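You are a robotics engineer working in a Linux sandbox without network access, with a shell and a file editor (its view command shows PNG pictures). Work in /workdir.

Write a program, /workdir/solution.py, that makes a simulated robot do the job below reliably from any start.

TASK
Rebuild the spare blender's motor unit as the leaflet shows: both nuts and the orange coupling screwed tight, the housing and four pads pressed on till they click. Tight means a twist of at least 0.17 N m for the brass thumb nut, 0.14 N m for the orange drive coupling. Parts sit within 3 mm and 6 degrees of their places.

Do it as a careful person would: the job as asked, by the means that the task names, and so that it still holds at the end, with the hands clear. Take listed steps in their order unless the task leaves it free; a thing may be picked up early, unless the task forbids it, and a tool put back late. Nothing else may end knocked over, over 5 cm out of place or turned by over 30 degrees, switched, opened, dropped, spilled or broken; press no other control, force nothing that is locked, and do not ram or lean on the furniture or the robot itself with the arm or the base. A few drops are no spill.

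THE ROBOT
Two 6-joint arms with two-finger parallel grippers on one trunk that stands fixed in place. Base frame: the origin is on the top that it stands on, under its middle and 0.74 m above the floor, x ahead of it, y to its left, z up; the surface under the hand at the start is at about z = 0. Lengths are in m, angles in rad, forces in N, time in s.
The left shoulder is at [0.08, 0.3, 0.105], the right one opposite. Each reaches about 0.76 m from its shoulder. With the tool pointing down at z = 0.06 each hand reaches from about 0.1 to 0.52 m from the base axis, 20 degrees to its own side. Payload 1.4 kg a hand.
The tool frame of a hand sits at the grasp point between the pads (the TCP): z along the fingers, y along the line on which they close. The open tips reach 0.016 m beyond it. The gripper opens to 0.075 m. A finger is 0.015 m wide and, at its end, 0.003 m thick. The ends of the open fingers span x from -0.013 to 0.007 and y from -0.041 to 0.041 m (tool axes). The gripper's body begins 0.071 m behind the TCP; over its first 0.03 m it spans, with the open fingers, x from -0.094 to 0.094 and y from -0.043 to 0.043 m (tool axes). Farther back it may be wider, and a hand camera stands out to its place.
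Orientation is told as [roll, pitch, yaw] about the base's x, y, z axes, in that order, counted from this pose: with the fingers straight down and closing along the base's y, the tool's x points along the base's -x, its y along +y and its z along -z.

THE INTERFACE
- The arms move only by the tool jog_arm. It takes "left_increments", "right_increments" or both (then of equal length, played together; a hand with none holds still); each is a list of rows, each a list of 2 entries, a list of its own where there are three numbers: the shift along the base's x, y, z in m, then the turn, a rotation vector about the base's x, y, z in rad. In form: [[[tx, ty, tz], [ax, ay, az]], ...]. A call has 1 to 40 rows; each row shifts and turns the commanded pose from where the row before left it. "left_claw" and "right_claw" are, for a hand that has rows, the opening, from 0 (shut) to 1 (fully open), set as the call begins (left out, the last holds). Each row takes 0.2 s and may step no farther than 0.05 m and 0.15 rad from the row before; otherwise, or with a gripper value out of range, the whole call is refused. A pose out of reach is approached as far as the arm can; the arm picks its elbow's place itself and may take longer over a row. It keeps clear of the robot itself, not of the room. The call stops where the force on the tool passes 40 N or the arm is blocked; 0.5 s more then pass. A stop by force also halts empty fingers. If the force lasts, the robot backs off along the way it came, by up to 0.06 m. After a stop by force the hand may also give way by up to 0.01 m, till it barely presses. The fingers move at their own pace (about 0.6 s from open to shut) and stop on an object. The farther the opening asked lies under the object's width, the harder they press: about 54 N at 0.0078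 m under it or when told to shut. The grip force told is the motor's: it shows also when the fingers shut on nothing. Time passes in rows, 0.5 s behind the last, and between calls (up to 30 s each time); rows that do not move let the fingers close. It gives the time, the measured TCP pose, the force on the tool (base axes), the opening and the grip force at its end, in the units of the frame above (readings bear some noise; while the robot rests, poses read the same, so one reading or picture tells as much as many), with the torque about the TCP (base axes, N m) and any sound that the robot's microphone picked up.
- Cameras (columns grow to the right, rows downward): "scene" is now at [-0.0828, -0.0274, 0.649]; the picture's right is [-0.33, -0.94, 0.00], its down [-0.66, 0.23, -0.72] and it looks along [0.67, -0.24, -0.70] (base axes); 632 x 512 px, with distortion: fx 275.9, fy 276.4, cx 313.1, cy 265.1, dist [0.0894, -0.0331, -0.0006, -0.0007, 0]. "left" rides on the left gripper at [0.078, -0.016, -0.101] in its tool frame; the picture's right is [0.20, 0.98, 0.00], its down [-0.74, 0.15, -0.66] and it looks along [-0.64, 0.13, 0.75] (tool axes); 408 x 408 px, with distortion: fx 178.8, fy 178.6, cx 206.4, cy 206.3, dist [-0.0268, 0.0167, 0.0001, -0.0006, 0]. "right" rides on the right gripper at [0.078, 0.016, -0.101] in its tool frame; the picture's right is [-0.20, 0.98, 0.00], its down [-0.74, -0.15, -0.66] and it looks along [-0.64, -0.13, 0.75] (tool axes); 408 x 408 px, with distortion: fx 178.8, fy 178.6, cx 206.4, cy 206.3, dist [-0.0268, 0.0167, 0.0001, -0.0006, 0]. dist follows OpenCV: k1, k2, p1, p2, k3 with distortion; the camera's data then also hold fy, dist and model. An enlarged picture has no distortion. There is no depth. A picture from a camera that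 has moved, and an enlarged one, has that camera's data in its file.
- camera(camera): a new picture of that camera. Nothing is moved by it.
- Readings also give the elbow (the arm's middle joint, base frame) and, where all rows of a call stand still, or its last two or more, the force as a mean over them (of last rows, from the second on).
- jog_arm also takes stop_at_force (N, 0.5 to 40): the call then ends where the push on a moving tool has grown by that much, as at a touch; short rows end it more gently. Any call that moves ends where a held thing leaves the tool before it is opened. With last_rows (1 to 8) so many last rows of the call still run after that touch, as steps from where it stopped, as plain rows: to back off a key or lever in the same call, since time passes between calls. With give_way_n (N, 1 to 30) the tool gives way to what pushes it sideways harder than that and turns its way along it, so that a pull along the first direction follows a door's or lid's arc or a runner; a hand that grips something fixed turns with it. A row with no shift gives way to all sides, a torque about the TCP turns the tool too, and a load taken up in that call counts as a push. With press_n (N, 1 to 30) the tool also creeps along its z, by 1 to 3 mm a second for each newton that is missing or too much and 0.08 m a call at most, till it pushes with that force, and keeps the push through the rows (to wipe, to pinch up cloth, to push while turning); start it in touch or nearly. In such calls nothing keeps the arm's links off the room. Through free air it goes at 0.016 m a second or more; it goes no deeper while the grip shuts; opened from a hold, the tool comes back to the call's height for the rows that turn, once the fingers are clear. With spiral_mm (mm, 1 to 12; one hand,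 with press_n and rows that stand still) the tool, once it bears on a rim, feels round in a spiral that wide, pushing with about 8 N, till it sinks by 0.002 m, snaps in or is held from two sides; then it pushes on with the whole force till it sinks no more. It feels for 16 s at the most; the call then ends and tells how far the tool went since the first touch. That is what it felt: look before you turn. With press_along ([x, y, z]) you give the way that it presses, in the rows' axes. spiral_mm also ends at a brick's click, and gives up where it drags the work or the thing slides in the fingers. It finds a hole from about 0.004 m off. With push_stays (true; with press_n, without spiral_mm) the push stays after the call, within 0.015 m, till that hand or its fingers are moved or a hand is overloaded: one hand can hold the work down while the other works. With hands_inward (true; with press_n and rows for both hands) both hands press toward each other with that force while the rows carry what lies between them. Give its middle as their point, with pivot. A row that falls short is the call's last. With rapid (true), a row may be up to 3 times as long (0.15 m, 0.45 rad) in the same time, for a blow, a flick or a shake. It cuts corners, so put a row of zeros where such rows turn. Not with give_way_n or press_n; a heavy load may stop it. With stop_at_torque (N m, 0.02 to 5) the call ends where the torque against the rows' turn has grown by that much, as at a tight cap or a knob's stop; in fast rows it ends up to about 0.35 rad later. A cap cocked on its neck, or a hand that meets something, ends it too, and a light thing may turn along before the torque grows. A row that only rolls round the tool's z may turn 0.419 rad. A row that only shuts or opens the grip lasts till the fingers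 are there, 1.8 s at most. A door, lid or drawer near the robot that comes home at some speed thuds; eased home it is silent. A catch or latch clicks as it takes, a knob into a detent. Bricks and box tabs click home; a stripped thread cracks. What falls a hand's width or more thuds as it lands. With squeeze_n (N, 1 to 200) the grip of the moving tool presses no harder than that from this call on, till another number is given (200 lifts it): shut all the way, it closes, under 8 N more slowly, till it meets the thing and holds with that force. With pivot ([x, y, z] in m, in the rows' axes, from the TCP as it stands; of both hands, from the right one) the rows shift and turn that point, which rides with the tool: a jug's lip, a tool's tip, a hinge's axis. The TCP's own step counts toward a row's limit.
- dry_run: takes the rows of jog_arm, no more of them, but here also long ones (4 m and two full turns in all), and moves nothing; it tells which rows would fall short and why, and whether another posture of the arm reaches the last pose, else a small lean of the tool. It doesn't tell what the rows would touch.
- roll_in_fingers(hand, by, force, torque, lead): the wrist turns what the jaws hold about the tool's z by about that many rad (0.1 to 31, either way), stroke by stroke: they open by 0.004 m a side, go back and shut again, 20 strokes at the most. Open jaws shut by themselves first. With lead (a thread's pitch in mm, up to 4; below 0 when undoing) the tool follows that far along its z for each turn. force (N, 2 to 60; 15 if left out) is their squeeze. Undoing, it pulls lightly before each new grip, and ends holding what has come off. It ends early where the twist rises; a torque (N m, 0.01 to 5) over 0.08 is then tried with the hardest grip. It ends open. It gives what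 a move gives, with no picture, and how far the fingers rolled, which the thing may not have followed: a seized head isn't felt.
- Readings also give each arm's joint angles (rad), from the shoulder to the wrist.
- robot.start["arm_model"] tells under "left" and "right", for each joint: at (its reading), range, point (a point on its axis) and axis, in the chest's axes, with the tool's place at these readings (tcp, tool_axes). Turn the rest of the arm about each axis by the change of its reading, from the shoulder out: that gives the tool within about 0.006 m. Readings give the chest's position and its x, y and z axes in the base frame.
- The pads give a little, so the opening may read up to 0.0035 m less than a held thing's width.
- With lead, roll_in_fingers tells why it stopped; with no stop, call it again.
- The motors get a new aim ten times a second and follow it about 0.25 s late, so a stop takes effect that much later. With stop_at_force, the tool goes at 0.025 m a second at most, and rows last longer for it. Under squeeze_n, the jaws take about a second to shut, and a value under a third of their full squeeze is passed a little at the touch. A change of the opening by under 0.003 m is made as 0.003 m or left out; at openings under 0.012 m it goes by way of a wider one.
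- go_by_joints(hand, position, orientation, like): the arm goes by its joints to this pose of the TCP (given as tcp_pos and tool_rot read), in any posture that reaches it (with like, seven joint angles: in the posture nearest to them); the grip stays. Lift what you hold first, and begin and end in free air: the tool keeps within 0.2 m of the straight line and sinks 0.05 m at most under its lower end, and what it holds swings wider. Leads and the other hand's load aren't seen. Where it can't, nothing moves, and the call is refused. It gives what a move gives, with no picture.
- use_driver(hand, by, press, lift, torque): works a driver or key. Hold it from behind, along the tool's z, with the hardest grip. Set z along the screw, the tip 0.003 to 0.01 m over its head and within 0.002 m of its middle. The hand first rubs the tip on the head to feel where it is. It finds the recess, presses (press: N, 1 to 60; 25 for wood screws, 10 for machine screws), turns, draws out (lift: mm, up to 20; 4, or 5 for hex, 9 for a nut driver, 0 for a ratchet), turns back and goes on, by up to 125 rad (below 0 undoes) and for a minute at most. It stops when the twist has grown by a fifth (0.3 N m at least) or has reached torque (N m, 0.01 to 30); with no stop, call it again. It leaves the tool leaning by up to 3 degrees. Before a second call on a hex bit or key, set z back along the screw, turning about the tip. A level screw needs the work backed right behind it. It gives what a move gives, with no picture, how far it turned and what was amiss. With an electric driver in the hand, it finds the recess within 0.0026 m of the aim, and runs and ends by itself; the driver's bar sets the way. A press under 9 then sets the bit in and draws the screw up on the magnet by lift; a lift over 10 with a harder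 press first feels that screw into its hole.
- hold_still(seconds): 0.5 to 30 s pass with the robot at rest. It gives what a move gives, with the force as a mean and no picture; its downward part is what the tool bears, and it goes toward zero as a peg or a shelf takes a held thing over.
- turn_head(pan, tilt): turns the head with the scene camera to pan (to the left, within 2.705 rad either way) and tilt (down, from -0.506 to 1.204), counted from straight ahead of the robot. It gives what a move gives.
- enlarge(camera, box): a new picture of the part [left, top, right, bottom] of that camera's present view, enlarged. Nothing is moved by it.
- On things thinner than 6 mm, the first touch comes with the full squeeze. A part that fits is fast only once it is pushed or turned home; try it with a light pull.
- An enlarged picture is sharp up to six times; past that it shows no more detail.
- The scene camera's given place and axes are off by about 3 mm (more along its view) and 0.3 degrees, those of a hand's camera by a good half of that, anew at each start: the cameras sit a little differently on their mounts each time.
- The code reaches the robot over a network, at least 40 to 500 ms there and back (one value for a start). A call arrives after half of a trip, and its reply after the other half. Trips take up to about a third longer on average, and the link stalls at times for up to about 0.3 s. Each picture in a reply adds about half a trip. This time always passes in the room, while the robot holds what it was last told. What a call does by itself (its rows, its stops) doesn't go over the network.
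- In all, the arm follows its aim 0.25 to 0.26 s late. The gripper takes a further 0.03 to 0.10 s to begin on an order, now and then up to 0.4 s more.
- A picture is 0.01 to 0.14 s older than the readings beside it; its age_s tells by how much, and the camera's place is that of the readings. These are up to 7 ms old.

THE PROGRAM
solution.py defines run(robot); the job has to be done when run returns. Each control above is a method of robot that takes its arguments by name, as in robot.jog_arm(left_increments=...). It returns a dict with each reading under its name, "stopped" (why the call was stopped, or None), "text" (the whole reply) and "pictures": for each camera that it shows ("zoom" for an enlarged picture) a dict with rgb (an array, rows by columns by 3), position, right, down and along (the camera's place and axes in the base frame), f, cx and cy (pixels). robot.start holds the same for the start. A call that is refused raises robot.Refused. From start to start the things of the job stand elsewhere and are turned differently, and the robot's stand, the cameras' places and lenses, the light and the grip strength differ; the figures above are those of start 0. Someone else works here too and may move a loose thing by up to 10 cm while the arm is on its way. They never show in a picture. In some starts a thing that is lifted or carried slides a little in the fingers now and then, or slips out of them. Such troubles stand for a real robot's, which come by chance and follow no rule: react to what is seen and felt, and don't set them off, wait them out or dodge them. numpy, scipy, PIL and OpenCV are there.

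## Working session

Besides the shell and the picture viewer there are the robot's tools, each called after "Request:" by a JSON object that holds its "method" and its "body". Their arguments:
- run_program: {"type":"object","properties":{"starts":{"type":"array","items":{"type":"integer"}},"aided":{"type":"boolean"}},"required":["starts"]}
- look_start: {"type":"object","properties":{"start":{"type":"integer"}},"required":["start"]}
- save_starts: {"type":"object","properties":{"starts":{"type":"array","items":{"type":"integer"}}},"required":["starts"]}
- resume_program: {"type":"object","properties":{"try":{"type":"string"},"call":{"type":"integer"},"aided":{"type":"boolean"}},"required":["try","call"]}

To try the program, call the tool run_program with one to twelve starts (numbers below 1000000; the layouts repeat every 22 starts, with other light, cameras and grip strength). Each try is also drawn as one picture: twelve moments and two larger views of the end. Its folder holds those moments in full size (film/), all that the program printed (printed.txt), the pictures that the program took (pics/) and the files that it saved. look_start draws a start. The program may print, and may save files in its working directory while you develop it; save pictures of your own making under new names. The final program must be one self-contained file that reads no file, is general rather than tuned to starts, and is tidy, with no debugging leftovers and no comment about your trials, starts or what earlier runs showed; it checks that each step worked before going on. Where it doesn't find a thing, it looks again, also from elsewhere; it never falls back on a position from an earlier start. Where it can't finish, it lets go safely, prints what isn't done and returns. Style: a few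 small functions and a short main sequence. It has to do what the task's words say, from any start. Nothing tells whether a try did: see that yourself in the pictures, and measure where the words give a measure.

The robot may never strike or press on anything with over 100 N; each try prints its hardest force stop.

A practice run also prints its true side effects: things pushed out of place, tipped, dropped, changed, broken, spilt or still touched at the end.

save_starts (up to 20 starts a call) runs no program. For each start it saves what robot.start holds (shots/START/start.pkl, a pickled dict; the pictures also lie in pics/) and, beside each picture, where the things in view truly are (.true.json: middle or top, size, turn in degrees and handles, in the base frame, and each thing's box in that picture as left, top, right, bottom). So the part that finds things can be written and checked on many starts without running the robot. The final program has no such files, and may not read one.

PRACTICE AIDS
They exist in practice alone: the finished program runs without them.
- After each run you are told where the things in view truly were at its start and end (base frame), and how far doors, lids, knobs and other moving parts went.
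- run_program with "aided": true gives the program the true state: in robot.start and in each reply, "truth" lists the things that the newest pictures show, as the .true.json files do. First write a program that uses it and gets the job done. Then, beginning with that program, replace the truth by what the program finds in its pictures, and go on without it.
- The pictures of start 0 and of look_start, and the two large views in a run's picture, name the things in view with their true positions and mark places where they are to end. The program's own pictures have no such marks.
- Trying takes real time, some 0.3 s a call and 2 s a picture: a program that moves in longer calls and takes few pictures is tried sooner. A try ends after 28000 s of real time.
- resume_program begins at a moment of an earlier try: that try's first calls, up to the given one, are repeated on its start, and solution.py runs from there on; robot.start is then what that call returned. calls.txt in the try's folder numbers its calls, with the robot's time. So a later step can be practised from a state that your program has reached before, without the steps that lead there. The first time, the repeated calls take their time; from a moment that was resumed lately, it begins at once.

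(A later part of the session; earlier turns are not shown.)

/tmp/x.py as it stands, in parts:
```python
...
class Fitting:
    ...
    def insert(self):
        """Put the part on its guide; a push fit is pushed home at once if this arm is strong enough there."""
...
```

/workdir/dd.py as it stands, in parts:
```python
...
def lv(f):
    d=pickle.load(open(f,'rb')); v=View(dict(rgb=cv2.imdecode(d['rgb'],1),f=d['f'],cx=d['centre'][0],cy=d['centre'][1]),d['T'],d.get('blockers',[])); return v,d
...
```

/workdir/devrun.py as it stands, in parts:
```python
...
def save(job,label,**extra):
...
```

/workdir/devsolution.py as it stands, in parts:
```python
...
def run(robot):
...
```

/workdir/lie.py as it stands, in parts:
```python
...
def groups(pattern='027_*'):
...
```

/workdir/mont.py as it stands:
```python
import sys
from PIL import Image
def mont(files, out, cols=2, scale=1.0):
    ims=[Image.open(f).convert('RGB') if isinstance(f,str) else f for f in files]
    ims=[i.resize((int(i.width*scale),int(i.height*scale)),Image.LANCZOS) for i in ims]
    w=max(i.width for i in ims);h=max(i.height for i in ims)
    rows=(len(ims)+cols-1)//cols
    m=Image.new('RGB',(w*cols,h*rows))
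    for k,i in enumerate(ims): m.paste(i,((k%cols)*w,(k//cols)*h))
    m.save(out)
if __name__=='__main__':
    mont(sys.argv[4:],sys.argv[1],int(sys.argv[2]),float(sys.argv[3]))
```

```bash
cd /workdir && cat src/h_build.py; cat lie.py; cat /tmp/t4.py; cat /tmp/t3.py; cat ck.py dd.py; cat devrun.py
```

```text
from g_job import *  # dev


# ---------------------------------------------------------------- building parts in

WAITS = {NUT: 0.007, HOUSING: 0.003, WASHER: 0.005, COUPLING: 0.005, PAD: 0.002}  # over its seat, when let go
THREADS = {NUT: (34, 54), COUPLING: (15, 36)}  # the angle that it runs freely at least, the squeeze for tightening
TWIST = 0.25  # more than the joints' friction and a running thread show
SLACK = 0.01  # how far the fingers open between strokes
PUSHES = {HOUSING: 28, PAD: 18}  # about the force that makes it click
CLICKS = sum(len(part.seats) for part in PUSHES)


class Fitting:
    """One part on the way to its seat."""

    def __init__(self, bench, part, seat, entry):
        self.bench, self.part, self.seat, self.entry, self.rest = bench, part, seat, entry, WAITS.get(part, 0)
        self.thing = self.arm = self.planned = None
        self.turned, self.clicks, self.fast, self.done = 0.0, 0, False, False

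    @property
    def goal(self):
        return self.bench.built(CHASSIS).T @ self.seat

    @property
    def guide(self):
        """The built part that this one is lined up by."""
        return self.bench.built(GUIDES.get(self.part, CHASSIS))

    @property
    def clicked(self):
        return self.bench.clicks > self.clicks

    def over(self, height):
        """The tool pose that holds the part so high over its seat."""
        return tool_for(self.arm, self.goal @ pose((0, 0, height)), self.planned)

    def height(self):
        return gap(self.over(0), self.arm.tool)[2]

    def measure(self, reach):
        if self.part is HOUSING:
            return watch_housing(self.bench, self.arm)
        self.bench.look(self.arm, self.guide, reach)
        view = self.bench.look_at_held(self.arm)
        if self.part is PAD:
            T, score = fit(view, PEG, self.goal, (0.002, 0.0003, 0.002, 0.002), 0.002, self.thing.bodies())
            note("peg", score, gap(self.goal, T)[:3])
            if score > 0.5:
                self.bench.put(self.guide, pose(gap(self.goal, T)[:3]) @ self.guide.T)

    def bring(self):
        """Fetch the part and hold it just over its guide."""
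        self.bench.things = [t for t in self.bench.things if t.sure or t.part is not self.part]
        for _ in self.part.seats[sum(t.part is self.part for t in self.bench.things):]:
            recover(self.bench, self.part)
        self.thing = min(self.bench.all(self.part), key=lambda t: norm(gap(t.T, self.goal)[:2]))
        lift = {MOTOR: 0.082, HOUSING: 0.14}.get(self.part, self.entry + HOVER)
        self.arm, pick, self.planned = choose_grip(self.bench, self.thing, self.goal, lift)
        take(self.bench, self.arm, self.thing, pick)
        self.bench.travel(self.arm, self.arm.joints_for(self.over(lift)))
        self.measure(0.025)
        if lift > self.entry + HOVER:
            self.arm.line_up(self.over(lift - 0.003), 0.0015)
            self.measure(0.004)
            self.arm.move(self.over(self.entry + 0.01), pace=0.008)
            self.measure(0.004)

    def lower(self, ahead):
        """Slide the part down its guide, aiming this far ahead of it; tells whether it came to rest."""
        arm, margin = self.arm, min(0.004, (self.entry - self.rest) / 2)
        shift = pose(turn((0, 0, yaw_of(arm.tool @ pose(R=DOWN)))) @ (ahead, 0, 0))
        arm.line_up(self.over(self.entry + 0.007), 0.001)
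        self.measure(0.003)
        arm.line_up(shift @ self.over(self.entry + 0.002), 0.0007)
        for level in (self.entry - 0.007, self.rest - 0.003):
            if self.height() > max(level, self.rest) + 0.001:
                arm.move(raised(arm.tool, level - self.height()), pace=0.005)
                note("lowered", self.thing, "to", level, "at", self.miss(), arm.readings[arm.side + "_ft_force"])
            if self.height() > max(level, self.rest) + margin:
                arm.relax()
                note("CAUGHT", self.thing, ahead)
                break
        self.measure(0.004)
        note("SEEN", self.thing, self.miss(), gap(self.over(0), arm.tool)[3:])
        return self.height() < self.rest + margin and norm(gap(arm.tool @ arm.hold, self.goal)[:2]) < 0.004

    def miss(self):  # dev
        return turn((0, 0, -yaw_of(self.arm.tool @ pose(R=DOWN)))) @ gap(self.over(0), self.arm.tool)[:3]  # dev

    def insert(self):
        """Put the part on its guide; a push fit is pushed home at once if this arm is strong enough there."""
        self.bring()
        arm, self.clicks = self.arm, self.bench.clicks
        for ahead in (0, -1, 1, -2, 2, -3):  # the camera is least sure along its view
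            if self.lower(ahead * MM) or self.clicked:
                break
            arm.move(raised(arm.tool, self.entry + 0.015 - self.height()), pace=0.008)
        else:
            raise Trouble(f"the {self.thing} does not go on")
        if self.part in PUSHES and not self.clicked and arm.strength(arm.q) > PUSHES[self.part] + 3:
            arm.grip(0, 2.2 * PUSHES[self.part])
            arm.push(PUSHES[self.part])
        let_go(arm)
        self.thing.T, self.thing.z, self.thing.seated = self.goal, self.seat[2, 3], True

    def press_home(self):
        """Press on the part with the finger ends, astride the shaft on the housing, till it clicks."""
        bench, part = self.bench, self.part
        opening, points = 0.024 * (part is HOUSING), bench.obstacles(self.thing)

        def touch(yaw, tilt, dz=0.0):
            return pointing(self.goal[:3, 3] + (0, 0, part.top + self.rest + dz), yaw, tilt) @ pose((-0.004, 0, -TIP))

        def cost(arm, yaw, tilt):
            T = touch(yaw, tilt)
            return awkwardness(arm, T, 0.02, opening, points) + tilt - 0.1 * arm.strength(arm.solve(T)[0])

        arm, yaw, tilt = min(((arm, arm.bearing(self.goal[:3, 3]) + yaw, tilt) for arm in bench.arms
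                              for yaw in AROUND[::3] for tilt in np.arange(0.1, 0.7, 0.1)), key=lambda p: cost(*p))
        self.arm, cover = arm, bench.built(HOUSING)
        bench.travel(arm, arm.joints_for(touch(yaw, tilt, 0.025)), opening)
        bench.look(arm, cover, 0.025)
        arm.line_up(touch(yaw, tilt, 0.008), 0.0015)
        bench.look(arm, cover, 0.004)
        arm.move(touch(yaw, tilt, 0.004), touch(yaw, tilt, -0.003), pace=0.004)
        note("touch", arm.side, tilt, gap(touch(yaw, tilt), arm.tool))
        arm.push(PUSHES[part])
        arm.move(raised(arm.tool, 0.025), pace=0.01)

    def check(self):
        """Look whether the part lies on its seat."""
        arm, thing = self.arm, self.thing
        for yaw in (None, 0, 0.5, -0.5):
            if yaw is not None:
                self.bench.visit(arm, thing.T[:3, 3], yaw)
                self.bench.look(arm, self.guide, 0.025)
            view = arm.view(thing.surface())
            T, score = self.bench.locate(view, thing, (0.003, 0.003, 0.03, 0.03), 0.004)
            note("CHECK", thing, view, T, score)
            if score > 0.35 and norm(gap(T, thing.T)[:3]) < 0.004:
                return
        thing.seated = False
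        raise Fall(f"the {thing} is not on its seat")


# ---------------------------------------------------------------- screwing

def widest_stroke(arm, part, foot, points):
    """The worth, tilt, start and end of the best clockwise swing round the part that the arm can make freely."""
    def free(T):
        return (arm.solve(T)[1] > 0.08 and arm.solve(raised(T, 0.025))[1] > 0
                and room(raised(T, -0.003), part.width + SLACK, points) > 0.008)

    yaws = arm.bearing(foot[:3, 3]) + np.arange(2, -2.05, -0.1)
    runs = [(tilt, list(run)[:26]) for tilt in (0, 0.1, 0.2, 0.3, 0.4)
            for ok, run in itertools.groupby(yaws, lambda yaw: free(grasp(part, foot, yaw, tilt))) if ok]
    return max([(run[0] - run[-1] - 2.5 * tilt, tilt, run[0], run[-1]) for tilt, run in runs if len(run) > 5],
               default=(-9, 0, 0, 0))


class Screwing:
    """One arm turning a part down its thread, stroke by stroke."""

    def __init__(self, fitting):
        self.fitting, self.part, self.excess = fitting, fitting.part, [0.0]
        points = fitting.bench.obstacles(fitting.thing)
        points = points[points[:, 2] > fitting.goal[2, 3] + self.part.top + 0.003]
        plans = {arm: widest_stroke(arm, self.part, raised(fitting.goal, 0.002), points) for arm in fitting.bench.arms}
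        self.arm = fitting.arm = max(plans, key=lambda arm: plans[arm][0] + 0.5 * (arm is fitting.arm))
        worth, self.tilt, self.start, self.end = plans[self.arm]
        note("strokes", self.arm.side, str(np.round(plans[self.arm], 2)))
        if worth < -1:
            raise Trouble(f"no arm can turn the {self.part.name}")

    @property
    def heading(self):
        middle = (self.start + self.end) / 2
        return middle + wrap(yaw_of(self.arm.tool @ pose(R=DOWN)) - middle)

    def grip_at(self, yaw, dz=0.0):
        return grasp(self.part, raised(self.fitting.goal, 0.002 + dz), yaw, self.tilt)

    def swing(self, to, dz, step=0.35, **options):
        yaws = np.linspace(self.heading, to, int(abs(to - self.heading) / step) + 2)
        return self.arm.glide([self.grip_at(yaw, dz) for yaw in yaws], spin=0.44, rapid=step > 0.15, **options)

    @property
    def tight(self):
        """Whether the last few steps, and not just one of them, met a twist well beyond TWIST."""
        return np.clip(self.excess[-6:], 0, 0.3).sum() > 0.42

    @property
    def astray(self):
        """Whether the fingers have come off the part."""
        off = norm(gap(self.grip_at(self.heading), self.arm.tool)[:3])
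        return off > 0.012 or self.arm.opening < self.part.width - 0.0038

    def tighten(self):
        """A stroke in short steps with a hard grip, reading the twist after each."""
        arm, yaw = self.arm, self.start
        arm.grip(0, THREADS[self.part][1])
        while yaw > self.end and not self.tight and not self.astray:
            yaw = max(self.end, yaw - (0.08 if self.excess[-1] > 0.08 else 0.2))
            self.swing(yaw, -0.002, 0.11)
            self.excess.append(arm.readings[arm.side + "_moment"][2] - TWIST)
            note("tighten", self.heading, arm.readings[arm.side + "_moment"], arm.opening)
            note("yaw", self.fitting.thing)  # dev

    def run(self):
        """Run the part down in quick strokes, then tighten it."""
        fitting, arm, width = self.fitting, self.arm, self.part.width
        fitting.bench.travel(arm, arm.joints_for(self.grip_at(self.start, 0.025)), width + SLACK)
        fitting.bench.look(arm, fitting.guide, 0.025)
        arm.relax()
        arm.glide([self.grip_at(self.start, dz) for dz in (0.02, 0.01, 0)], squeeze_n=200)
        for _ in range(int(70 / (self.start - self.end))):
            quick = fitting.turned < THREADS[self.part][0]
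            if quick:
                self.swing(self.end, -0.004, opening=width - 0.0045)
            else:
                self.tighten()
            fitting.turned += self.start - self.heading
            note("stroke", fitting.turned, gap(self.grip_at(self.heading), arm.tool)[:3], arm.readings[arm.side + "_moment"], arm.opening)
            astray, fitting.fast = self.astray, self.tight
            if astray or not quick:
                arm.grip(width + SLACK)
            if fitting.fast: note("yaw", fitting.thing)  # dev
            if astray or fitting.fast:
                break
            self.swing(self.start, 0, opening=width + SLACK)
        arm.move(raised(arm.tool, 0.022), pace=0.01)
        if not fitting.fast:
            raise Trouble(f"the {self.part.name} does not come tight")
        print(f"The {self.part.name} is tight at a reading of {max(self.excess[-6:]) + TWIST:.2f} N m.")


# ---------------------------------------------------------------- the job

def free_hands(bench):
    """Put back what the hands hold."""
    for arm in bench.arms:
        if arm.held:
            spot, tool = arm.taken_at
            arm.hold = inv(tool) @ spot
            arm.move(raised(arm.tool, 0.02), pace=0.01)
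            set_down(bench, arm, spot, tool)


def build_in(fitting):
    """Do what is still to be done for this part, and check it."""
    if not (fitting.thing and fitting.thing.seated):
        fitting.insert()
    if fitting.part in THREADS and not fitting.fast:
        Screwing(fitting).run()
    if fitting.part not in PUSHES or fitting.part is PAD and not fitting.clicked:
        fitting.check()
    if fitting.part in PUSHES and not fitting.clicked:
        fitting.press_home()
        if not fitting.clicked:
            raise Trouble(f"the {fitting.part.name} did not click")
    fitting.done = True


def secure(fitting):
    """Press a pad, and the housing under it, once more if one of the push fits has popped out again."""
    if fitting.bench.clicks < CLICKS:
        fitting.press_home()


def persist(step, fitting, tries=6):
    """Do a step; after any trouble, look the bench over afresh and try again."""
    bench = fitting.bench
    for failures in range(tries):
        try:
            if failures or not bench.things:
                free_hands(bench)
                bench.survey()
            if not bench.calibrated:
                bench.calibrate()
            return step(fitting)
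        except Trouble as trouble:
            note("TROUBLE", str(trouble))
            bench.upset |= isinstance(trouble, Fall)
            if failures == tries - 1:
                raise
            print(f"Looking again, as {trouble}.")


def run(robot):
    bench = Bench(robot)
    fittings = [Fitting(bench, part, *seat) for part in PARTS[1:] for seat in part.seats]
    try:
        for fitting in fittings:
            persist(build_in, fitting)
        for pad in fittings[-len(PAD.seats):]:
            persist(secure, pad)
        if bench.clicks < CLICKS:
            raise Trouble("a push fit has popped out and does not click in again")
    except Trouble as trouble:
        print(f"Stopped because {trouble}.", *[f"The {f.part.name} is not done." for f in fittings if not f.done])
    with contextlib.suppress(Trouble):
        free_hands(bench)
    with contextlib.suppress(Trouble):
        bench.park()
import sys,re; sys.path.insert(0,'/workdir')
from dd import *
def centre_point(v,z):
    ray=v.T[:3,:3]@np.r_[(np.array(v.rgb.shape[1::-1])/2-v.centre)/v.f,1]; return v.T[:3,3]+ray*(z-v.T[2,3])/ray[2]
def groups(pattern='027_*'):
    out=[]
    for d in sorted(glob.glob('/workdir/runs/'+pattern)):
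        L=open(d+'/log.txt').read().split('\n'); cur=None; G=[]
        truth=[(i,l.split()[2],eval(l[l.index('['):])) for i,l in enumerate(L) if re.match(r'\s*[\d.]+ (FELL|NOW) ',l)]
        for i,l in enumerate(L):
            m=re.search(r'lying #(\d+) (\w+)',l)
            if m:
                if cur is None: cur=[i,m[2],[]]; G.append(cur)
                cur[2].append(f'{d}/v/{int(m[1]):03d}.pkl')
            elif re.search('candidate|verdicts|survey|set down',l): cur=None
        for i,name,fs in G:
            part=kind(name); v=lv(fs[0])[0]; p=centre_point(v,0.004+part.size/2)
            moved=lambda j:any('gripped' in l for l in L[min(i,j):max(i,j)])
            c=[(norm(p[:2]-t[0][:2]),t) for j,n,t in truth if kind(n) is part and not moved(j)]
            dist,t=min(c,default=(9,None),key=lambda x:x[0])
            out.append(dict(run=d[-6:],part=part,files=fs,point=p,tilt=t[3] if dist<0.025+part.size/2 else None,truth=t))
    return out
if __name__=='__main__':
    for k,g in enumerate(groups()): print(k,g['run'],g['part'].name,[f[-7:-4] for f in g['files']],np.round(g['point']*1000),g['tilt'])
import sys,time; sys.path.insert(0,'/workdir')
from lie import *
import c_search as S, json
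from multiprocessing import Pool
def white_of(run,v):
    best=None
    for f in glob.glob(f'/workdir/runs/027_{run}/v/00[1-5].pkl'):
        w,d=lv(f)
        if d['name'] in('chassis','housing'):
            t=table_tone(w); best=t if best is None or t.sum()>best.sum() else best
    return best
def judge(view,part,T,reach):
    T=fit(view,part.shape,T,(reach,0.006,0.2,0.2),reach)[0]
    P,D=view.outline(part.shape,T)
    if len(P)<12: return T,-1
    U,N=view.normals(P,D,T); targets,strength=view.edges_near(U,N,3)
    px=view.f/norm(T[:3,3]-view.T[:3,3])*part.size
    found=np.exp(-(norm(targets-U,axis=1)/max(1.2,0.03*px))**2)*np.clip(strength/0.2,0,1)
    once=np.unique(np.round(U/px*8),axis=0,return_index=True,return_counts=True,return_inverse=True)
    w=1/once[3][once[2].ravel()]
    tones=view.sample(view.pixels(apply(T,part.middle+0.9*(part.surface-part.middle)))[None])
    col=likeness(tint(tones,WHITE),part.colour).mean()
    judge.col=col
    return T,((w*(found-0.4)).sum()-20*max(0,1-col/0.3))
S.judge=judge
def one(kg):
    global WHITE
    k,g=kg; part=g['part']; point=np.r_[g['point'][:2],0.004]; reach=0.02+part.size/2; seen=[]; turns=[]; t0=time.time(); txt=''
    for f in g['files']:
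        v,d=lv(f); WHITE=white_of(g['run'],v); found=S.ways_to_lie(v,part,point,reach); judge(v,part,found[0][0],0.003)
        txt+=' %.0f@%d(c%.2f)'%(found[0][1],np.degrees(np.arccos(found[0][0][2,2])),judge.col)
        draw(v,[(part.shape,found[0][0],(0,255,0))],0.55,[],f'{k}').save(f'/tmp/L_{k:02d}_{f[-7:-4]}.jpg')
        if found[0][1]>3:
            mid=apply(found[0][0],part.middle); seen.append((v,mid)); turns+=[T[:3,:3] for T,_ in found]; point,reach=np.r_[mid[:2],point[2]],0.012+part.size/4
    V=[[judge(v,part,pose(m-R@part.middle,R),0.006) for v,m in seen] for R in turns]
    return f"{k} {part.name} true {g['tilt']}:"+txt+' -> '+str(sorted({(round(sum(w for _,w in v)),round(np.degrees(np.arccos(v[0][0][2,2])))) for v in V})[::-1][:4])+' %.0fs'%(time.time()-t0)
G=list(enumerate(groups())); sel=[0,1,2,6,7,8,9,10,11,12,13,18,19,21,24,25,26,27,28,30,31,32,33,35,36,40,43,44,49,50,51,52,53]
with Pool(2) as p:
    for r in p.imap(one,[G[i] for i in sel]): print(r,flush=True)
import sys,time; sys.path.insert(0,'/workdir')
from ck import *
b,label,n=list(cks(sys.argv[1]))[int(sys.argv[2])]; print(label)
P=np.array(eval(sys.argv[3]))
for part,lean in [(CAPACITOR,90),(CAPACITOR,180),(SWITCH,90),(SWITCH,119),(SWITCH,180),(MOUNT,90),(MOTOR,66),(MOTOR,110),(NUT,90),(NUT,70),(NUT,180),(FAN,180),(FAN,140),(WASHER,20),(RING,12),(COUPLING,180),(COUPLING,90),(PAD,90),(PAD,180)]:
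    out=[]; t0=time.time()
    for yaw in np.arange(0,6.2 if lean<180 else 1,np.pi/4):
        R=turn((0,0,yaw))@turn((0,np.radians(lean),0))@turn((0,0,np.pi/2*(int(yaw*4/np.pi+.1)%2)*(part.period>0)))
        th=Thing(part,laid(part,R,P),fallen=True); b.things.append(th)
        spot,points=relay_spot(b,th)[:3,3],b.obstacles(th)
        cost,pick,place,w,arm=min(((*plan_turn(a,th,spot,points),a) for a in b.arms),key=lambda p:p[0]); b.things.remove(th)
        out.append('  --   ' if pick is None else '%s%.1f>%-3d'%(arm.side[0],cost,np.degrees(np.arccos((place@inv(pick)@th.T)[2,2]))))
    print('%-10s%4d'%(part.name,lean),*out,'%.1fs'%((time.time()-t0)/8),flush=True)
print(spot)
import sys,pickle,glob; sys.path.insert(0,'/workdir/src'); sys.path.insert(0,'/workdir')
import builtins; builtins.note=lambda *a:0
import h_build as M
from h_build import *
np.set_printoptions(linewidth=200,suppress=True,precision=1)
class U(pickle.Unpickler):
    def persistent_load(s,n): return getattr(M,n.upper())
def ck(run,i=-1):
    f=sorted(glob.glob(f'/workdir/runs/{run}/ck_*.pkl'),key=lambda f:float(f.split('ck_')[1][:-4]))[i]
    b,start,n,label=U(open(f,'rb')).load(); print(f,n,label); return b
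def upgrade(b):
    if not hasattr(b,'sounds'):
        b.sounds=['snap']*(len(b.all(HOUSING,True))+len(b.all(PAD,True))); b.upset=False; b.first_view=None
        for a in b.arms: a.sounds=b.sounds
        for t in b.things: t.width=t.part.width; t.sure=True
    return b
def cks(run):
    for f in sorted(glob.glob(f'/workdir/runs/{run}/ck_*.pkl'),key=lambda f:float(f.split('ck_')[1][:-4])):
        b,start,n,label=U(open(f,'rb')).load(); yield upgrade(b),label,n
import sys,pickle,glob; sys.path.insert(0,'/workdir/src'); sys.path.insert(0,'/workdir')
import builtins; builtins.note=lambda *a:0
from h_build import *
from viz import draw
from mont import mont
from PIL import Image
np.set_printoptions(linewidth=200,suppress=True,precision=2)
def lv(f):
    d=pickle.load(open(f,'rb')); v=View(dict(rgb=cv2.imdecode(d['rgb'],1),f=d['f'],cx=d['centre'][0],cy=d['centre'][1]),d['T'],d.get('blockers',[])); return v,d
def first(r): return lv(sorted(glob.glob(f'/workdir/runs/{r}/survey_*.pkl'),key=lambda f:int(f.split('_')[-1][:-4]))[0])[0]
def kind(name):
    n=name.split()[-1]; return SWITCH if n=='block' else [p for p in PARTS if p.name==n][0]
import sys,pickle,os,time; sys.path.insert(0,'/workdir/src'); sys.path.insert(0,'/workdir')
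import numpy as np, builtins, cv2
from PIL import Image
from devtruth import things_of
import b_vision as V
np.set_printoptions(linewidth=200,suppress=True,precision=1)
LOG=open('log.txt','w',buffering=1); STATE={'n':0,'job':None}
os.makedirs('v',exist_ok=True)
def fmt(a):
    if isinstance(a,np.ndarray): return str(a*1000)
    if isinstance(a,float): return '%.4g'%a
    return str(a)
def blockers(job,thing): return [b for t in job.things if t is not thing and np.linalg.norm(t.T[:2,3]-thing.T[:2,3])<0.2 for b in t.bodies()]
def note(tag,*a):
    job=STATE['job']; t=job.readings['time_s'] if job else 0
    if tag=='survey':
        v,th=a; from viz import draw
        draw(v,[(t.part.shape,t.T,(0,255,0)) for t in th],0.7).save('survey_%d.jpg'%t); pickle.dump(dict(rgb=cv2.imencode('.png',v.rgb)[1],f=v.f,centre=v.centre,T=v.T),open('survey_%d.pkl'%t,'wb'))
        print(f'{t:6.1f} survey',len(th),file=LOG)
    elif tag=='spot': pass
    elif tag=='truth': truth(job,a[0])
    elif tag=='yaw':
        if 'truth' in job.robot.start:
            arm=min(job.arms,key=lambda a:a.tool[2,3]); r=job.robot.camera(camera=arm.side).get('truth',[])
            r=[x for x in r if a[0].part.name in x['name'] and np.linalg.norm(np.array(x['centre'][:2])-a[0].T[:2,3])<0.035]
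            print(f'{t:6.1f} YAW',*[(x['yaw'],x['foot_top_z'][0]) for x in r],file=LOG)
    elif len(a)>3 and hasattr(a[1],'rgb'):
        thing,v,T,s=a[:4]; n=STATE['n']=STATE['n']+1
        from viz import draw
        np.set_printoptions(precision=1)
        draw(v,[(thing.part.shape,T,(0,255,0))],min(1.0,900/v.rgb.shape[1]),blockers(job,thing),f'{n} {tag} {thing} {s:.2f}').save(f'v/{n:03d}.jpg',quality=85)
        pickle.dump(dict(tag=tag,name=str(thing),rgb=cv2.imencode('.png',v.rgb)[1],f=v.f,centre=v.centre,T=v.T,blockers=v.blockers,others=blockers(job,thing),prior=thing.T,fit=T),open(f'v/{n:03d}.pkl','wb'))
        print(f'{t:6.1f} {tag} #{n} {thing} {s:.2f} d',fmt(V.gap(thing.T,T)),'at',fmt(T[:3,3]),file=LOG)
    else: print(f'{t:6.1f} {tag}',*map(fmt,a),file=LOG)
builtins.note=note
import glob
class Proxy:
    def __init__(s,r,start): s._r=r; s.start=start; s.n=0; s.Refused=r.Refused
    def __getattr__(s,k):
        f=getattr(s._r,k)
        def g(**a):
            s.n+=1; r=f(**a); x=[l for l in r['text'].split('\n') if l and not l.startswith(('left_','right_','chest','head','time_s','left joints','right joints'))]
            x=[l for l in x if not l.startswith('stops so far')]
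            if x and k not in('camera','enlarge'): note('  <',k,' | '.join(x)[:400])
            return r
        return g
START=int(os.getcwd().split('start')[-1].split('_')[0])
def save(job,label,**extra):
    job.extra=extra
    r=job.robot; objs=(job,*job.arms)
    job.arms[0].call('hold_still',seconds=0.5)
    for o in objs: o.robot=None
    parts=sys.modules['c_parts'] if 'c_parts' in sys.modules else STATE['M']
    class P(pickle.Pickler):
        def persistent_id(s,o): return o.name if isinstance(o,parts.Part) else None
    with open('ck_%.1f.pkl'%job.readings['time_s'],'wb') as f: P(f).dump((job,r.start,r.n,label))
    for o in objs: o.robot=r
    note('CHECKPOINT',label,'call',r.n)
def load(robot,M):
    STATE['M']=M
    if 'arm_model' in robot.start and robot.start['time_s']==0: return Proxy(robot,robot.start),None,None
    t=robot.start['time_s']; fs=[f for f in glob.glob(f'/workdir/runs/*start{START}*/ck_*.pkl') if abs(float(f.split('ck_')[1][:-4])-t)<0.35]
    class U(pickle.Unpickler):
        def persistent_load(s,n): return getattr(M,n.upper())
    job,start,n,label=U(open(sorted(fs)[-1],'rb')).load(); r=Proxy(robot,start); r.n=n
    for o in (job,*job.arms): o.robot=r
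    job.readings.update(robot.start); STATE['job']=job
    return r,job,label
def truth(b,part):
    if 'truth' not in b.robot.start: return
    r=b.robot.camera(camera='scene').get('truth',[]); arm=min(b.arms,key=lambda a:a.tool[2,3])
    r=r+b.robot.camera(camera=arm.side).get('truth',[]); C=b.built(STATE['M'].CHASSIS).T; seen=[]
    for t in r:
        n=t['name'].split()[-1]
        if (n=='chassis' or part.name in t['name']) and np.linalg.norm(np.array(t['centre'][:2])-C[:2,3])<0.09 and t['centre'] not in seen:
            seen.append(t['centre']); note('   TRUE',n,str([t['centre'][:2],t['foot_top_z'],t['yaw'],t['tilt']]))
```

```bash
cd /workdir && OMP_NUM_THREADS=1 python -c "
from lie import *
for pat in ('027_*','028_*'):
    for k,g in enumerate(groups(pat)): print(pat[:3],k,g['run'],g['part'].name,[f[-7:-4] for f in g['files']],np.round(g['point']*1000),g['tilt'])
"; cat devsolution.py; cat pic.sh
```

```text
027 0 start0 nut ['009', '010', '011'] [290. -77.  11.] 180
027 1 start0 nut ['012', '013', '014'] [414. 111.  11.] None
027 2 start0 nut ['015', '016', '017'] [367. 226.  11.] 0
027 3 start0 nut ['020', '021', '022'] [290. -78.  11.] 180
027 4 start0 nut ['023', '024', '025'] [414. 111.  11.] None
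027 5 start0 nut ['028', '029', '030'] [290. -78.  11.] 180
027 6 start0 nut ['033', '034'] [158.  -3.  11.] None
027 7 start0 nut ['035', '036'] [158.  -6.  11.] None
027 8 start0 nut ['039', '040'] [158.  -3.  11.] 0
027 9 start0 motor ['044', '045', '046'] [294.  97.  41.] 83
027 10 start0 motor ['050', '051', '052'] [274.  63.  41.] None
027 11 start0 motor ['055', '056'] [119. 117.  41.] 0
027 12 start0 fan ['062', '063', '064'] [397. 414.  19.] None
027 13 start0 fan ['065', '066', '067'] [317. 325.  19.] None
027 14 start0 fan ['069', '070', '071'] [409. 422.  19.] None
027 15 start0 fan ['072', '073', '074'] [319. 325.  19.] None
027 16 start0 fan ['076', '077', '078'] [407. 424.  19.] None
027 17 start0 fan ['079', '080', '081'] [317. 325.  19.] None
027 18 start1 nut ['008', '009', '010'] [256.  33.  11.] 90
027 19 start1 nut ['011', '012', '013'] [361. 239.  11.] 0
027 20 start1 nut ['016', '017', '018'] [256.  33.  11.] 90
027 21 start1 nut ['019', '020', '021'] [371. 115.  11.] None
027 22 start1 nut ['024', '025', '026'] [256.  33.  11.] 90
027 23 start1 nut ['027', '028', '029'] [359. 239.  11.] 0
027 24 start1 switch ['034', '035'] [200.  33.  21.] 82
027 25 start1 switch ['038', '039'] [159.   3.  21.] 0
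027 26 start1 washer ['047', '048', '049'] [ 240. -182.   11.] 180
027 27 start1 washer ['050', '051', '052'] [417. 383.  11.] None
027 28 start1 washer ['053', '054', '055'] [361. 399.  11.] None
027 29 start1 washer ['056', '057', '058'] [ 247. -203.   11.] 180
027 30 start2 capacitor ['008', '009', '010'] [255. 146.  16.] 90
027 31 start2 capacitor ['013', '014'] [158.   3.  16.] 0
027 32 start2 pad ['022'] [69. 93. 10.] 180
027 33 start2 pad ['023', '024', '025'] [505. 260.  10.] None
027 34 start2 pad ['027'] [69. 93. 10.] 180
027 35 start2 pad ['028', '029'] [155.  19.  10.] None
027 36 start2 pad ['030', '031', '032'] [498. 262.  10.] None
027 37 start2 pad ['034'] [69. 93. 10.] 180
027 38 start2 pad ['035', '036'] [155.  19.  10.] None
027 39 start2 pad ['037', '038', '039'] [494. 262.  10.] None
027 40 start2 ring ['043', '044', '045'] [ 393. -137.   19.] 90
027 41 start2 ring ['048', '049', '050'] [ 393. -137.   19.] 90
027 42 start2 ring ['053', '054', '055'] [ 393. -137.   19.] 90
027 43 start6 switch ['008'] [ 92. -10.  21.] 33
027 44 start6 switch ['009', '010', '011'] [235. 125.  21.] None
027 45 start6 switch ['014'] [ 92. -10.  21.] 33
027 46 start6 switch ['015', '016', '017'] [235. 125.  21.] None
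027 47 start6 switch ['020'] [ 92. -10.  21.] 33
027 48 start6 switch ['021', '022', '023'] [235. 125.  21.] None
027 49 start6 fan ['030', '031', '032'] [294.  73.  19.] 64
027 50 start6 fan ['033', '034', '035'] [256.  61.  19.] 64
027 51 start6 fan ['038', '039'] [139. -37.  19.] 0
027 52 start6 coupling ['043', '044', '045'] [221. -93.  13.] None
027 53 start6 coupling ['048', '049'] [119. 116.  13.] None
028 0 art220 capacitor ['008', '009', '010'] [541. -55.  16.] 90
028 1 art220 capacitor ['012', '013', '014'] [545. -57.  16.] 90
028 2 art220 capacitor ['016', '017', '018'] [541. -55.  16.] 90
028 3 art220 nut ['084', '085', '086'] [286.  54.  11.] 0
028 4 art220 pad ['160', '161', '162'] [ 493. -142.   10.] None
028 5 art220 pad ['166', '167', '168'] [ 495. -149.   10.] None
028 6 art220 pad ['172', '173', '174'] [ 497. -151.   10.] None
028 7 art220 pad ['179', '180', '181'] [ 498. -163.   10.] None
028 8 art220 pad ['182', '183', '184'] [543.  26.  10.] None
028 9 art220 pad ['185', '186', '187'] [ 529. -392.   10.] None
028 10 art220 pad ['188', '189', '190'] [317. 414.  10.] None
028 11 art220 pad ['191', '192', '193'] [ 375. -105.   10.] None
028 12 art220 pad ['194', '195', '196'] [ 528. -150.   10.] None
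028 13 art220 pad ['199', '200', '201'] [ 508. -167.   10.] None
028 14 art220 pad ['202', '203', '204'] [543.  30.  10.] None
028 15 art220 pad ['205', '206', '207'] [ 529. -390.   10.] None
028 16 art220 pad ['208', '209', '210'] [319. 414.  10.] None
028 17 art220 pad ['211', '212', '213'] [536. 292.  10.] None
028 18 art220 pad ['214', '215', '216'] [ 383. -103.   10.] None
028 19 art220 pad ['217', '218', '219'] [ 536. -184.   10.] None
028 20 art220 pad ['220', '221', '222'] [ 293. -141.   10.] None
028 21 art220 pad ['223', '224', '225'] [ 528. -585.   10.] None
028 22 art220 pad ['226', '227', '228'] [549. -11.  10.] None
028 23 art220 pad ['230', '231', '232'] [ 503. -164.   10.] None
028 24 art220 pad ['238', '239', '240'] [ 509. -166.   10.] None
028 25 art220 pad ['241', '242', '243'] [543.  28.  10.] None
028 26 art220 pad ['245', '246', '247'] [ 506. -168.   10.] None
028 27 art220 pad ['251', '252', '253'] [ 507. -168.   10.] None
028 28 art220 pad ['254', '255', '256'] [543.  28.  10.] None
028 29 art220 pad ['257', '258', '259'] [ 529. -390.   10.] None
028 30 art220 pad ['260', '261', '262'] [315. 407.  10.] None
028 31 art220 pad ['263', '264', '265'] [367. 444.  10.] None
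028 32 art220 pad ['266', '267', '268'] [554.  69.  10.] None
028 33 art220 pad ['269', '270', '271'] [ 349. -113.   10.] None
028 34 art220 pad ['272', '273', '274'] [ 528. -581.   10.] None
028 35 art220 pad ['275', '276', '277'] [549.  -5.  10.] None
028 36 art220 pad ['278', '279', '280'] [ 510. -167.   10.] None
028 37 art220 pad ['284', '285', '286'] [ 509. -168.   10.] None
028 38 art220 pad ['290', '291', '292'] [ 512. -169.   10.] None
028 39 art220 pad ['293', '294', '295'] [543.  28.  10.] None
028 40 art220 pad ['296', '297', '298'] [ 529. -390.   10.] None
028 41 art220 pad ['299', '300', '301'] [546. 310.  10.] None
028 42 art220 pad ['302', '303', '304'] [ 337. -101.   10.] None
028 43 art220 pad ['305', '306', '307'] [529. 300.  10.] None
028 44 art220 pad ['308', '309', '310'] [ 377. -105.   10.] None
028 45 art220 pad ['311', '312', '313'] [ 289. -143.   10.] None
028 46 art220 pad ['314', '315', '316'] [ 333. -121.   10.] None
028 47 art220 pad ['317', '318', '319'] [ 528. -585.   10.] None
028 48 art220 pad ['320', '321', '322'] [547. -12.  10.] None
028 49 art220 pad ['324', '325', '326'] [ 508. -167.   10.] None
028 50 art221 switch ['017', '018', '019'] [ 341. -101.   21.] 90
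028 51 art221 switch ['022', '023', '024'] [159. -16.  21.] None
028 52 art221 switch ['027', '028', '029'] [125.  56.  21.] 90
028 53 art221 switch ['032', '033', '034'] [159. -17.  21.] None
028 54 art221 motor ['085', '086', '087'] [402. -78.  41.] 0
028 55 art221 coupling ['167', '168', '169'] [ 538. -255.   13.] None
028 56 art222 mount ['030', '031', '032'] [307. 176.   9.] 147
028 57 art222 mount ['034', '035', '036'] [307. 176.   9.] 147
028 58 art222 mount ['037', '038', '039'] [427. 595.   9.] None
028 59 art222 mount ['041', '042', '043'] [307. 176.   9.] 147
028 60 art222 mount ['044', '045', '046'] [429. 588.   9.] None
028 61 art223 capacitor ['008', '009', '010'] [ 486. -131.   16.] 90
028 62 art223 capacitor ['013', '014', '015'] [139.  57.  16.] None
028 63 art223 capacitor ['018', '019', '020'] [139.  57.  16.] None
028 64 art223 capacitor ['023', '024', '025'] [139.  57.  16.] None
028 65 art223 fan ['150', '151', '152'] [421. -79.  19.] 180
028 66 art223 fan ['153', '154', '155'] [ 447. -109.   19.] 180
028 67 art223 fan ['156', '157', '158'] [423. 418.  19.] None
028 68 art223 fan ['159', '160', '161'] [423. -99.  19.] 180
028 69 art223 fan ['163', '164', '165'] [427. -95.  19.] 180
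028 70 art223 fan ['166', '167', '168'] [426. -55.  19.] 180
028 71 art223 fan ['169', '170', '171'] [411. 424.  19.] None
028 72 art223 fan ['172', '173', '174'] [411. -74.  19.] 180
028 73 art223 fan ['176', '177', '178'] [419. -91.  19.] 180
028 74 art223 fan ['179', '180', '181'] [456. -79.  19.] 180
028 75 art223 fan ['182', '183', '184'] [411. 426.  19.] None
028 76 art223 fan ['185', '186', '187'] [417. -62.  19.] 180
028 77 art223 ring ['200', '201', '202'] [ 341. -199.   19.] None
028 78 art223 ring ['203', '204', '205'] [ 367. -294.   19.] None
028 79 art223 ring ['206', '207', '208'] [ 306. -185.   19.] None
028 80 art223 ring ['209', '210', '211'] [593. 434.  19.] None
028 81 art223 ring ['212', '213'] [ 521. -686.   19.] None
028 82 art223 ring ['214', '215', '216'] [ 391. -379.   19.] None
028 83 art223 ring ['217', '218', '219'] [557. 392.  19.] None
028 84 art223 ring ['220', '221', '222'] [ 383. -211.   19.] None
028 85 art223 ring ['223', '224', '225'] [235. 414.  19.] None
028 86 art223 ring ['227', '228', '229'] [ 341. -199.   19.] None
028 87 art223 ring ['230', '231', '232'] [ 367. -294.   19.] None
028 88 art223 ring ['233', '234', '235'] [ 306. -185.   19.] None
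028 89 art223 ring ['236', '237', '238'] [546. 442.  19.] None
028 90 art223 ring ['239'] [ 524. -704.   19.] None
028 91 art223 ring ['240', '241', '242'] [592. 493.  19.] None
028 92 art223 ring ['243', '244', '245'] [ 363. -222.   19.] None
028 93 art223 ring ['246', '247', '248'] [ 389. -257.   19.] None
028 94 art223 ring ['249'] [175. 313.  19.] None
028 95 art223 ring ['251', '252', '253'] [ 341. -199.   19.] None
028 96 art223 ring ['254', '255', '256'] [221. 242.  19.] None
028 97 art223 ring ['257', '258', '259'] [ 367. -294.   19.] None
028 98 art223 ring ['260', '261', '262'] [505. 349.  19.] None
028 99 art223 ring ['263'] [ 515. -683.   19.] None
028 100 art223 ring ['264', '265', '266'] [ 393. -389.   19.] None
028 101 art223 ring ['267', '268', '269'] [459. 325.  19.] None
028 102 art223 ring ['270', '271', '272'] [ 362. -220.   19.] None
028 103 art223 ring ['273', '274', '275'] [ 389. -257.   19.] None
028 104 art226 mount ['026', '027', '028'] [315. 173.   9.] 0
028 105 art226 mount ['032', '033', '034'] [341. 173.   9.] None
028 106 art226 mount ['046', '047', '048'] [301. 341.   9.] 0
028 107 art226 motor ['079', '080', '081'] [398. 181.  41.] 83
028 108 art226 motor ['085', '086', '087'] [398. 181.  41.] 83
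028 109 art226 motor ['088', '089', '090'] [492. 170.  41.] 83
028 110 art226 motor ['091', '092', '093'] [293. 175.  41.] None
028 111 art226 motor ['094', '095'] [504. 264.  41.] None
028 112 art226 motor ['096', '097', '098'] [498. 244.  41.] None
028 113 art226 motor ['099'] [ 449. -459.   41.] None
028 114 art226 motor ['100'] [ 434. -489.   41.] None
028 115 art226 motor ['101', '102', '103'] [423. 522.  41.] None
028 116 art226 motor ['104', '105', '106'] [236. 513.  41.] None
028 117 art227 nut ['081', '082', '083'] [198.  80.  11.] 90
028 118 art227 nut ['086', '087', '088'] [158.   3.  11.] None
028 119 art227 nut ['092', '093', '094'] [461. -24.  11.] 180
028 120 art227 nut ['097', '098', '099'] [158.   3.  11.] None
028 121 art227 fan ['127', '128', '129'] [395. 145.  19.] 180
028 122 art227 fan ['130', '131', '132'] [363. 121.  19.] 180
028 123 art227 fan ['133', '134', '135'] [385. 117.  19.] 180
028 124 art227 fan ['137', '138', '139'] [395. 145.  19.] 180
028 125 art227 fan ['140', '141', '142'] [363. 121.  19.] 180
028 126 art227 fan ['143', '144', '145'] [383. 113.  19.] 180
028 127 art227 fan ['147', '148', '149'] [395. 145.  19.] 180
028 128 art227 fan ['150', '151', '152'] [363. 121.  19.] 180
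028 129 art227 fan ['153', '154', '155'] [409. 428.  19.] None
028 130 art227 fan ['156', '157', '158'] [379. 133.  19.] 180
028 131 art227 fan ['159', '160', '161'] [385. 111.  19.] 180
028 132 art227 pad ['202', '203', '204'] [ 343. -395.   10.] 90
028 133 art227 pad ['207', '208', '209'] [158.   3.  10.] None
028 134 art235 switch ['017', '018', '019'] [121. 122.  21.] 90
028 135 art235 switch ['022', '023', '024'] [159. -17.  21.] None
028 136 art235 nut ['086', '087', '088'] [303. 474.  11.] 0
028 137 art235 nut ['089', '090', '091'] [438. 400.  11.] 180
028 138 art235 nut ['094', '095', '096'] [139. -37.  11.] None
028 139 art235 nut ['099', '100', '101'] [139. -37.  11.] None
028 140 art235 nut ['104', '105', '106'] [139. -36.  11.] None
028 141 art235 nut ['109', '110', '111'] [139. -37.  11.] 90
028 142 art235 nut ['113', '114', '115'] [124. -37.  11.] 90
028 143 art235 nut ['118', '119', '120'] [139. -37.  11.] None
028 144 art235 nut ['123', '124', '125'] [139. -37.  11.] None
028 145 art235 nut ['128', '129', '130'] [139. -37.  11.] None
028 146 art235 nut ['133', '134', '135'] [139. -37.  11.] 90
028 147 art235 nut ['137', '138', '139'] [124. -36.  11.] 90
028 148 art235 nut ['142', '143', '144'] [139. -37.  11.] None
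028 149 art235 nut ['149', '150', '151'] [149. -41.  11.] 0
028 150 art235 ring ['186', '187', '188'] [ 317. -220.   19.] 0
028 151 art235 coupling ['220', '221', '222'] [ 341. -177.   13.] 85
028 152 art235 coupling ['225', '226', '227'] [139. -37.  13.] None
028 153 art241 capacitor ['008', '009', '010'] [322. 270.  16.] 0
028 154 art241 switch ['020', '021', '022'] [262. 331.  21.] 119
028 155 art241 switch ['025', '026', '027'] [159. -17.  21.] None
028 156 art241 switch ['030', '031', '032'] [158. -17.  21.] None
028 157 art241 switch ['036', '037', '038'] [174. -17.  21.] 90
028 158 art241 switch ['041', '042', '043'] [159. -37.  21.] None
028 159 art241 switch ['047', '048', '049'] [174. -33.  21.] 119
028 160 art241 switch ['052', '053', '054'] [159. -36.  21.] None
028 161 art241 switch ['058', '059', '060'] [178. -43.  21.] 119
028 162 art241 switch ['063', '064', '065'] [159. -36.  21.] None
028 163 art241 mount ['071', '072', '073'] [404. 214.   9.] 90
028 164 art241 mount ['076', '077', '078'] [159. -37.   9.] None
028 165 art241 mount ['081', '082', '083'] [159. -37.   9.] 90
028 166 art241 mount ['086', '087', '088'] [157. -19.   9.] 90
028 167 art241 mount ['091', '092', '093'] [157. -19.   9.] 90
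import sys,traceback,resource; sys.path.insert(0,'/workdir')
from devrun import *
import h_build as M, g_job as G
from h_build import *
DROPS={220:[CAPACITOR,NUT,PAD],221:[SWITCH,MOTOR,COUPLING],222:[MOUNT,NUT,WASHER],223:[CAPACITOR,FAN,RING],226:[MOUNT,MOTOR,PAD],227:[NUT,FAN,PAD],235:[SWITCH,NUT,COUPLING],241:[CAPACITOR,MOUNT,PAD]}.get(START,[])
rng=np.random.default_rng(START)
def tell(b,part,tag):
    for t in b.robot.camera(camera='scene').get('truth',[]):
        if part.name in t['name']: note(tag,t['name'].split()[-1],str([t['centre'],t['foot_top_z'],t['yaw'],t['tilt']]))
def dropping_take(b,arm,thing,planned):
    G.take(b,arm,thing,planned)
    if thing.part not in DROPS: return
    DROPS.remove(thing.part); play=arm.play; frac=rng.uniform(0.1,0.9)
    def cut(path,**k):
        del arm.play
        qs=[arm.q,*path]; fine=np.vstack([np.linspace(a,c,5)[1:] for a,c in zip(qs,qs[1:])])
        P=np.array([arm.tool_at(q)[:3,3] for q in fine]); s=np.r_[0,np.cumsum(norm(np.diff(P,axis=0),axis=1))]
        n=max(1,np.searchsorted(s,frac*s[-1])); play(fine[:n+1][::-2][::-1]); T=arm.tool
        q,slack=arm.solve(pointing(T[:3,3]+(0,0,0.02),yaw_of(T@pose(R=DOWN)),0.6 if thing.part is MOTOR else 1.0))
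        if slack>0: play([q])
        note('DROP',thing,(arm.tool@arm.hold)[:3,3],slack); arm.held=None; arm.grip(thing.width+SPARE); raise Fall('dropped')
    arm.play=cut
M.take=dropping_take
def telling_recover(b,part):
    if not STATE.get('resumed'): save(b,'fallen '+part.name)
    STATE['resumed']=False; tell(b,part,'FELL'); G.recover(b,part); note('RECOVERED',part.name,b.things[-1].T[:3,3])
M.recover=telling_recover
def run(robot):
    robot,b,label=load(robot,M)
    try:
        if b is None: b=STATE['job']=Bench(robot)
        else: DROPS.clear(); STATE['resumed']=True
        for part in PARTS[1:]:
            for i,seat in list(enumerate(part.seats))[len(b.all(part,True)):]:
                if b.things and not label and (i==0 and part in (MOTOR,HOUSING,PAD) or part is NUT): save(b,'before '+part.name)
                label=None
                try: persist(build_in,Fitting(b,part,*seat),4)
                except Trouble as t:
                    note('GAVE UP',part.name,str(t)); print('gave up',part.name,t); free_hands(b)
                    if part in (MOUNT,MOTOR,HOUSING): return
                if part is not MOUNT and part is not PAD or i==3: truth(b,part)
        note('clicks',b.clicks)
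        for seat in PAD.seats:
            f=Fitting(b,PAD,*seat); f.thing=min(b.all(PAD,True),key=lambda t:norm(gap(t.T,f.goal)[:2])); persist(secure,f)
        b.park(); note('DONE',b.clicks,resource.getrusage(0).ru_maxrss)
    except Exception: note('CRASH',traceback.format_exc())
#!/bin/bash
# pic.sh cols scale  run:from:to:n ...   -> /tmp/a.png
rm -f /tmp/a.png; c=$1; s=$2; shift 2; F=""
for x in "$@"; do IFS=: read r a b n <<< "$x"
F="$F $(awk -v a=$a -v b=$b '$1>=a && $1<=b' runs/$r/log.txt | grep -o "${TAGS:-\(lying\|look\)} #[0-9]*" | sed 's/.*#//' | head -$n | xargs -r printf "runs/$r/v/%03d.jpg ")"; done
python mont.py /tmp/a.png $c $s $F
```

```bash
cd /workdir && cat > /tmp/show.py <<'E'
import sys; sys.path.insert(0,'/workdir')
from lie import *
G=groups('028_*'); F=[]
for k in map(int,sys.argv[2:]):
    for f in G[k]['files']:
        v,d=lv(f); p=f'/tmp/S_{k}_{f[-7:-4]}.jpg'; im=Image.fromarray(v.rgb); im.thumbnail((400,400)); im.save(p); F.append(p)
import subprocess; subprocess.run(['python','mont.py','/tmp/a.png',sys.argv[1],'0.62',*F])
E
OMP_NUM_THREADS=1 python /tmp/show.py 6 61 62 63 64 153 0 154 155 156 157
```

```text
(no output)
```

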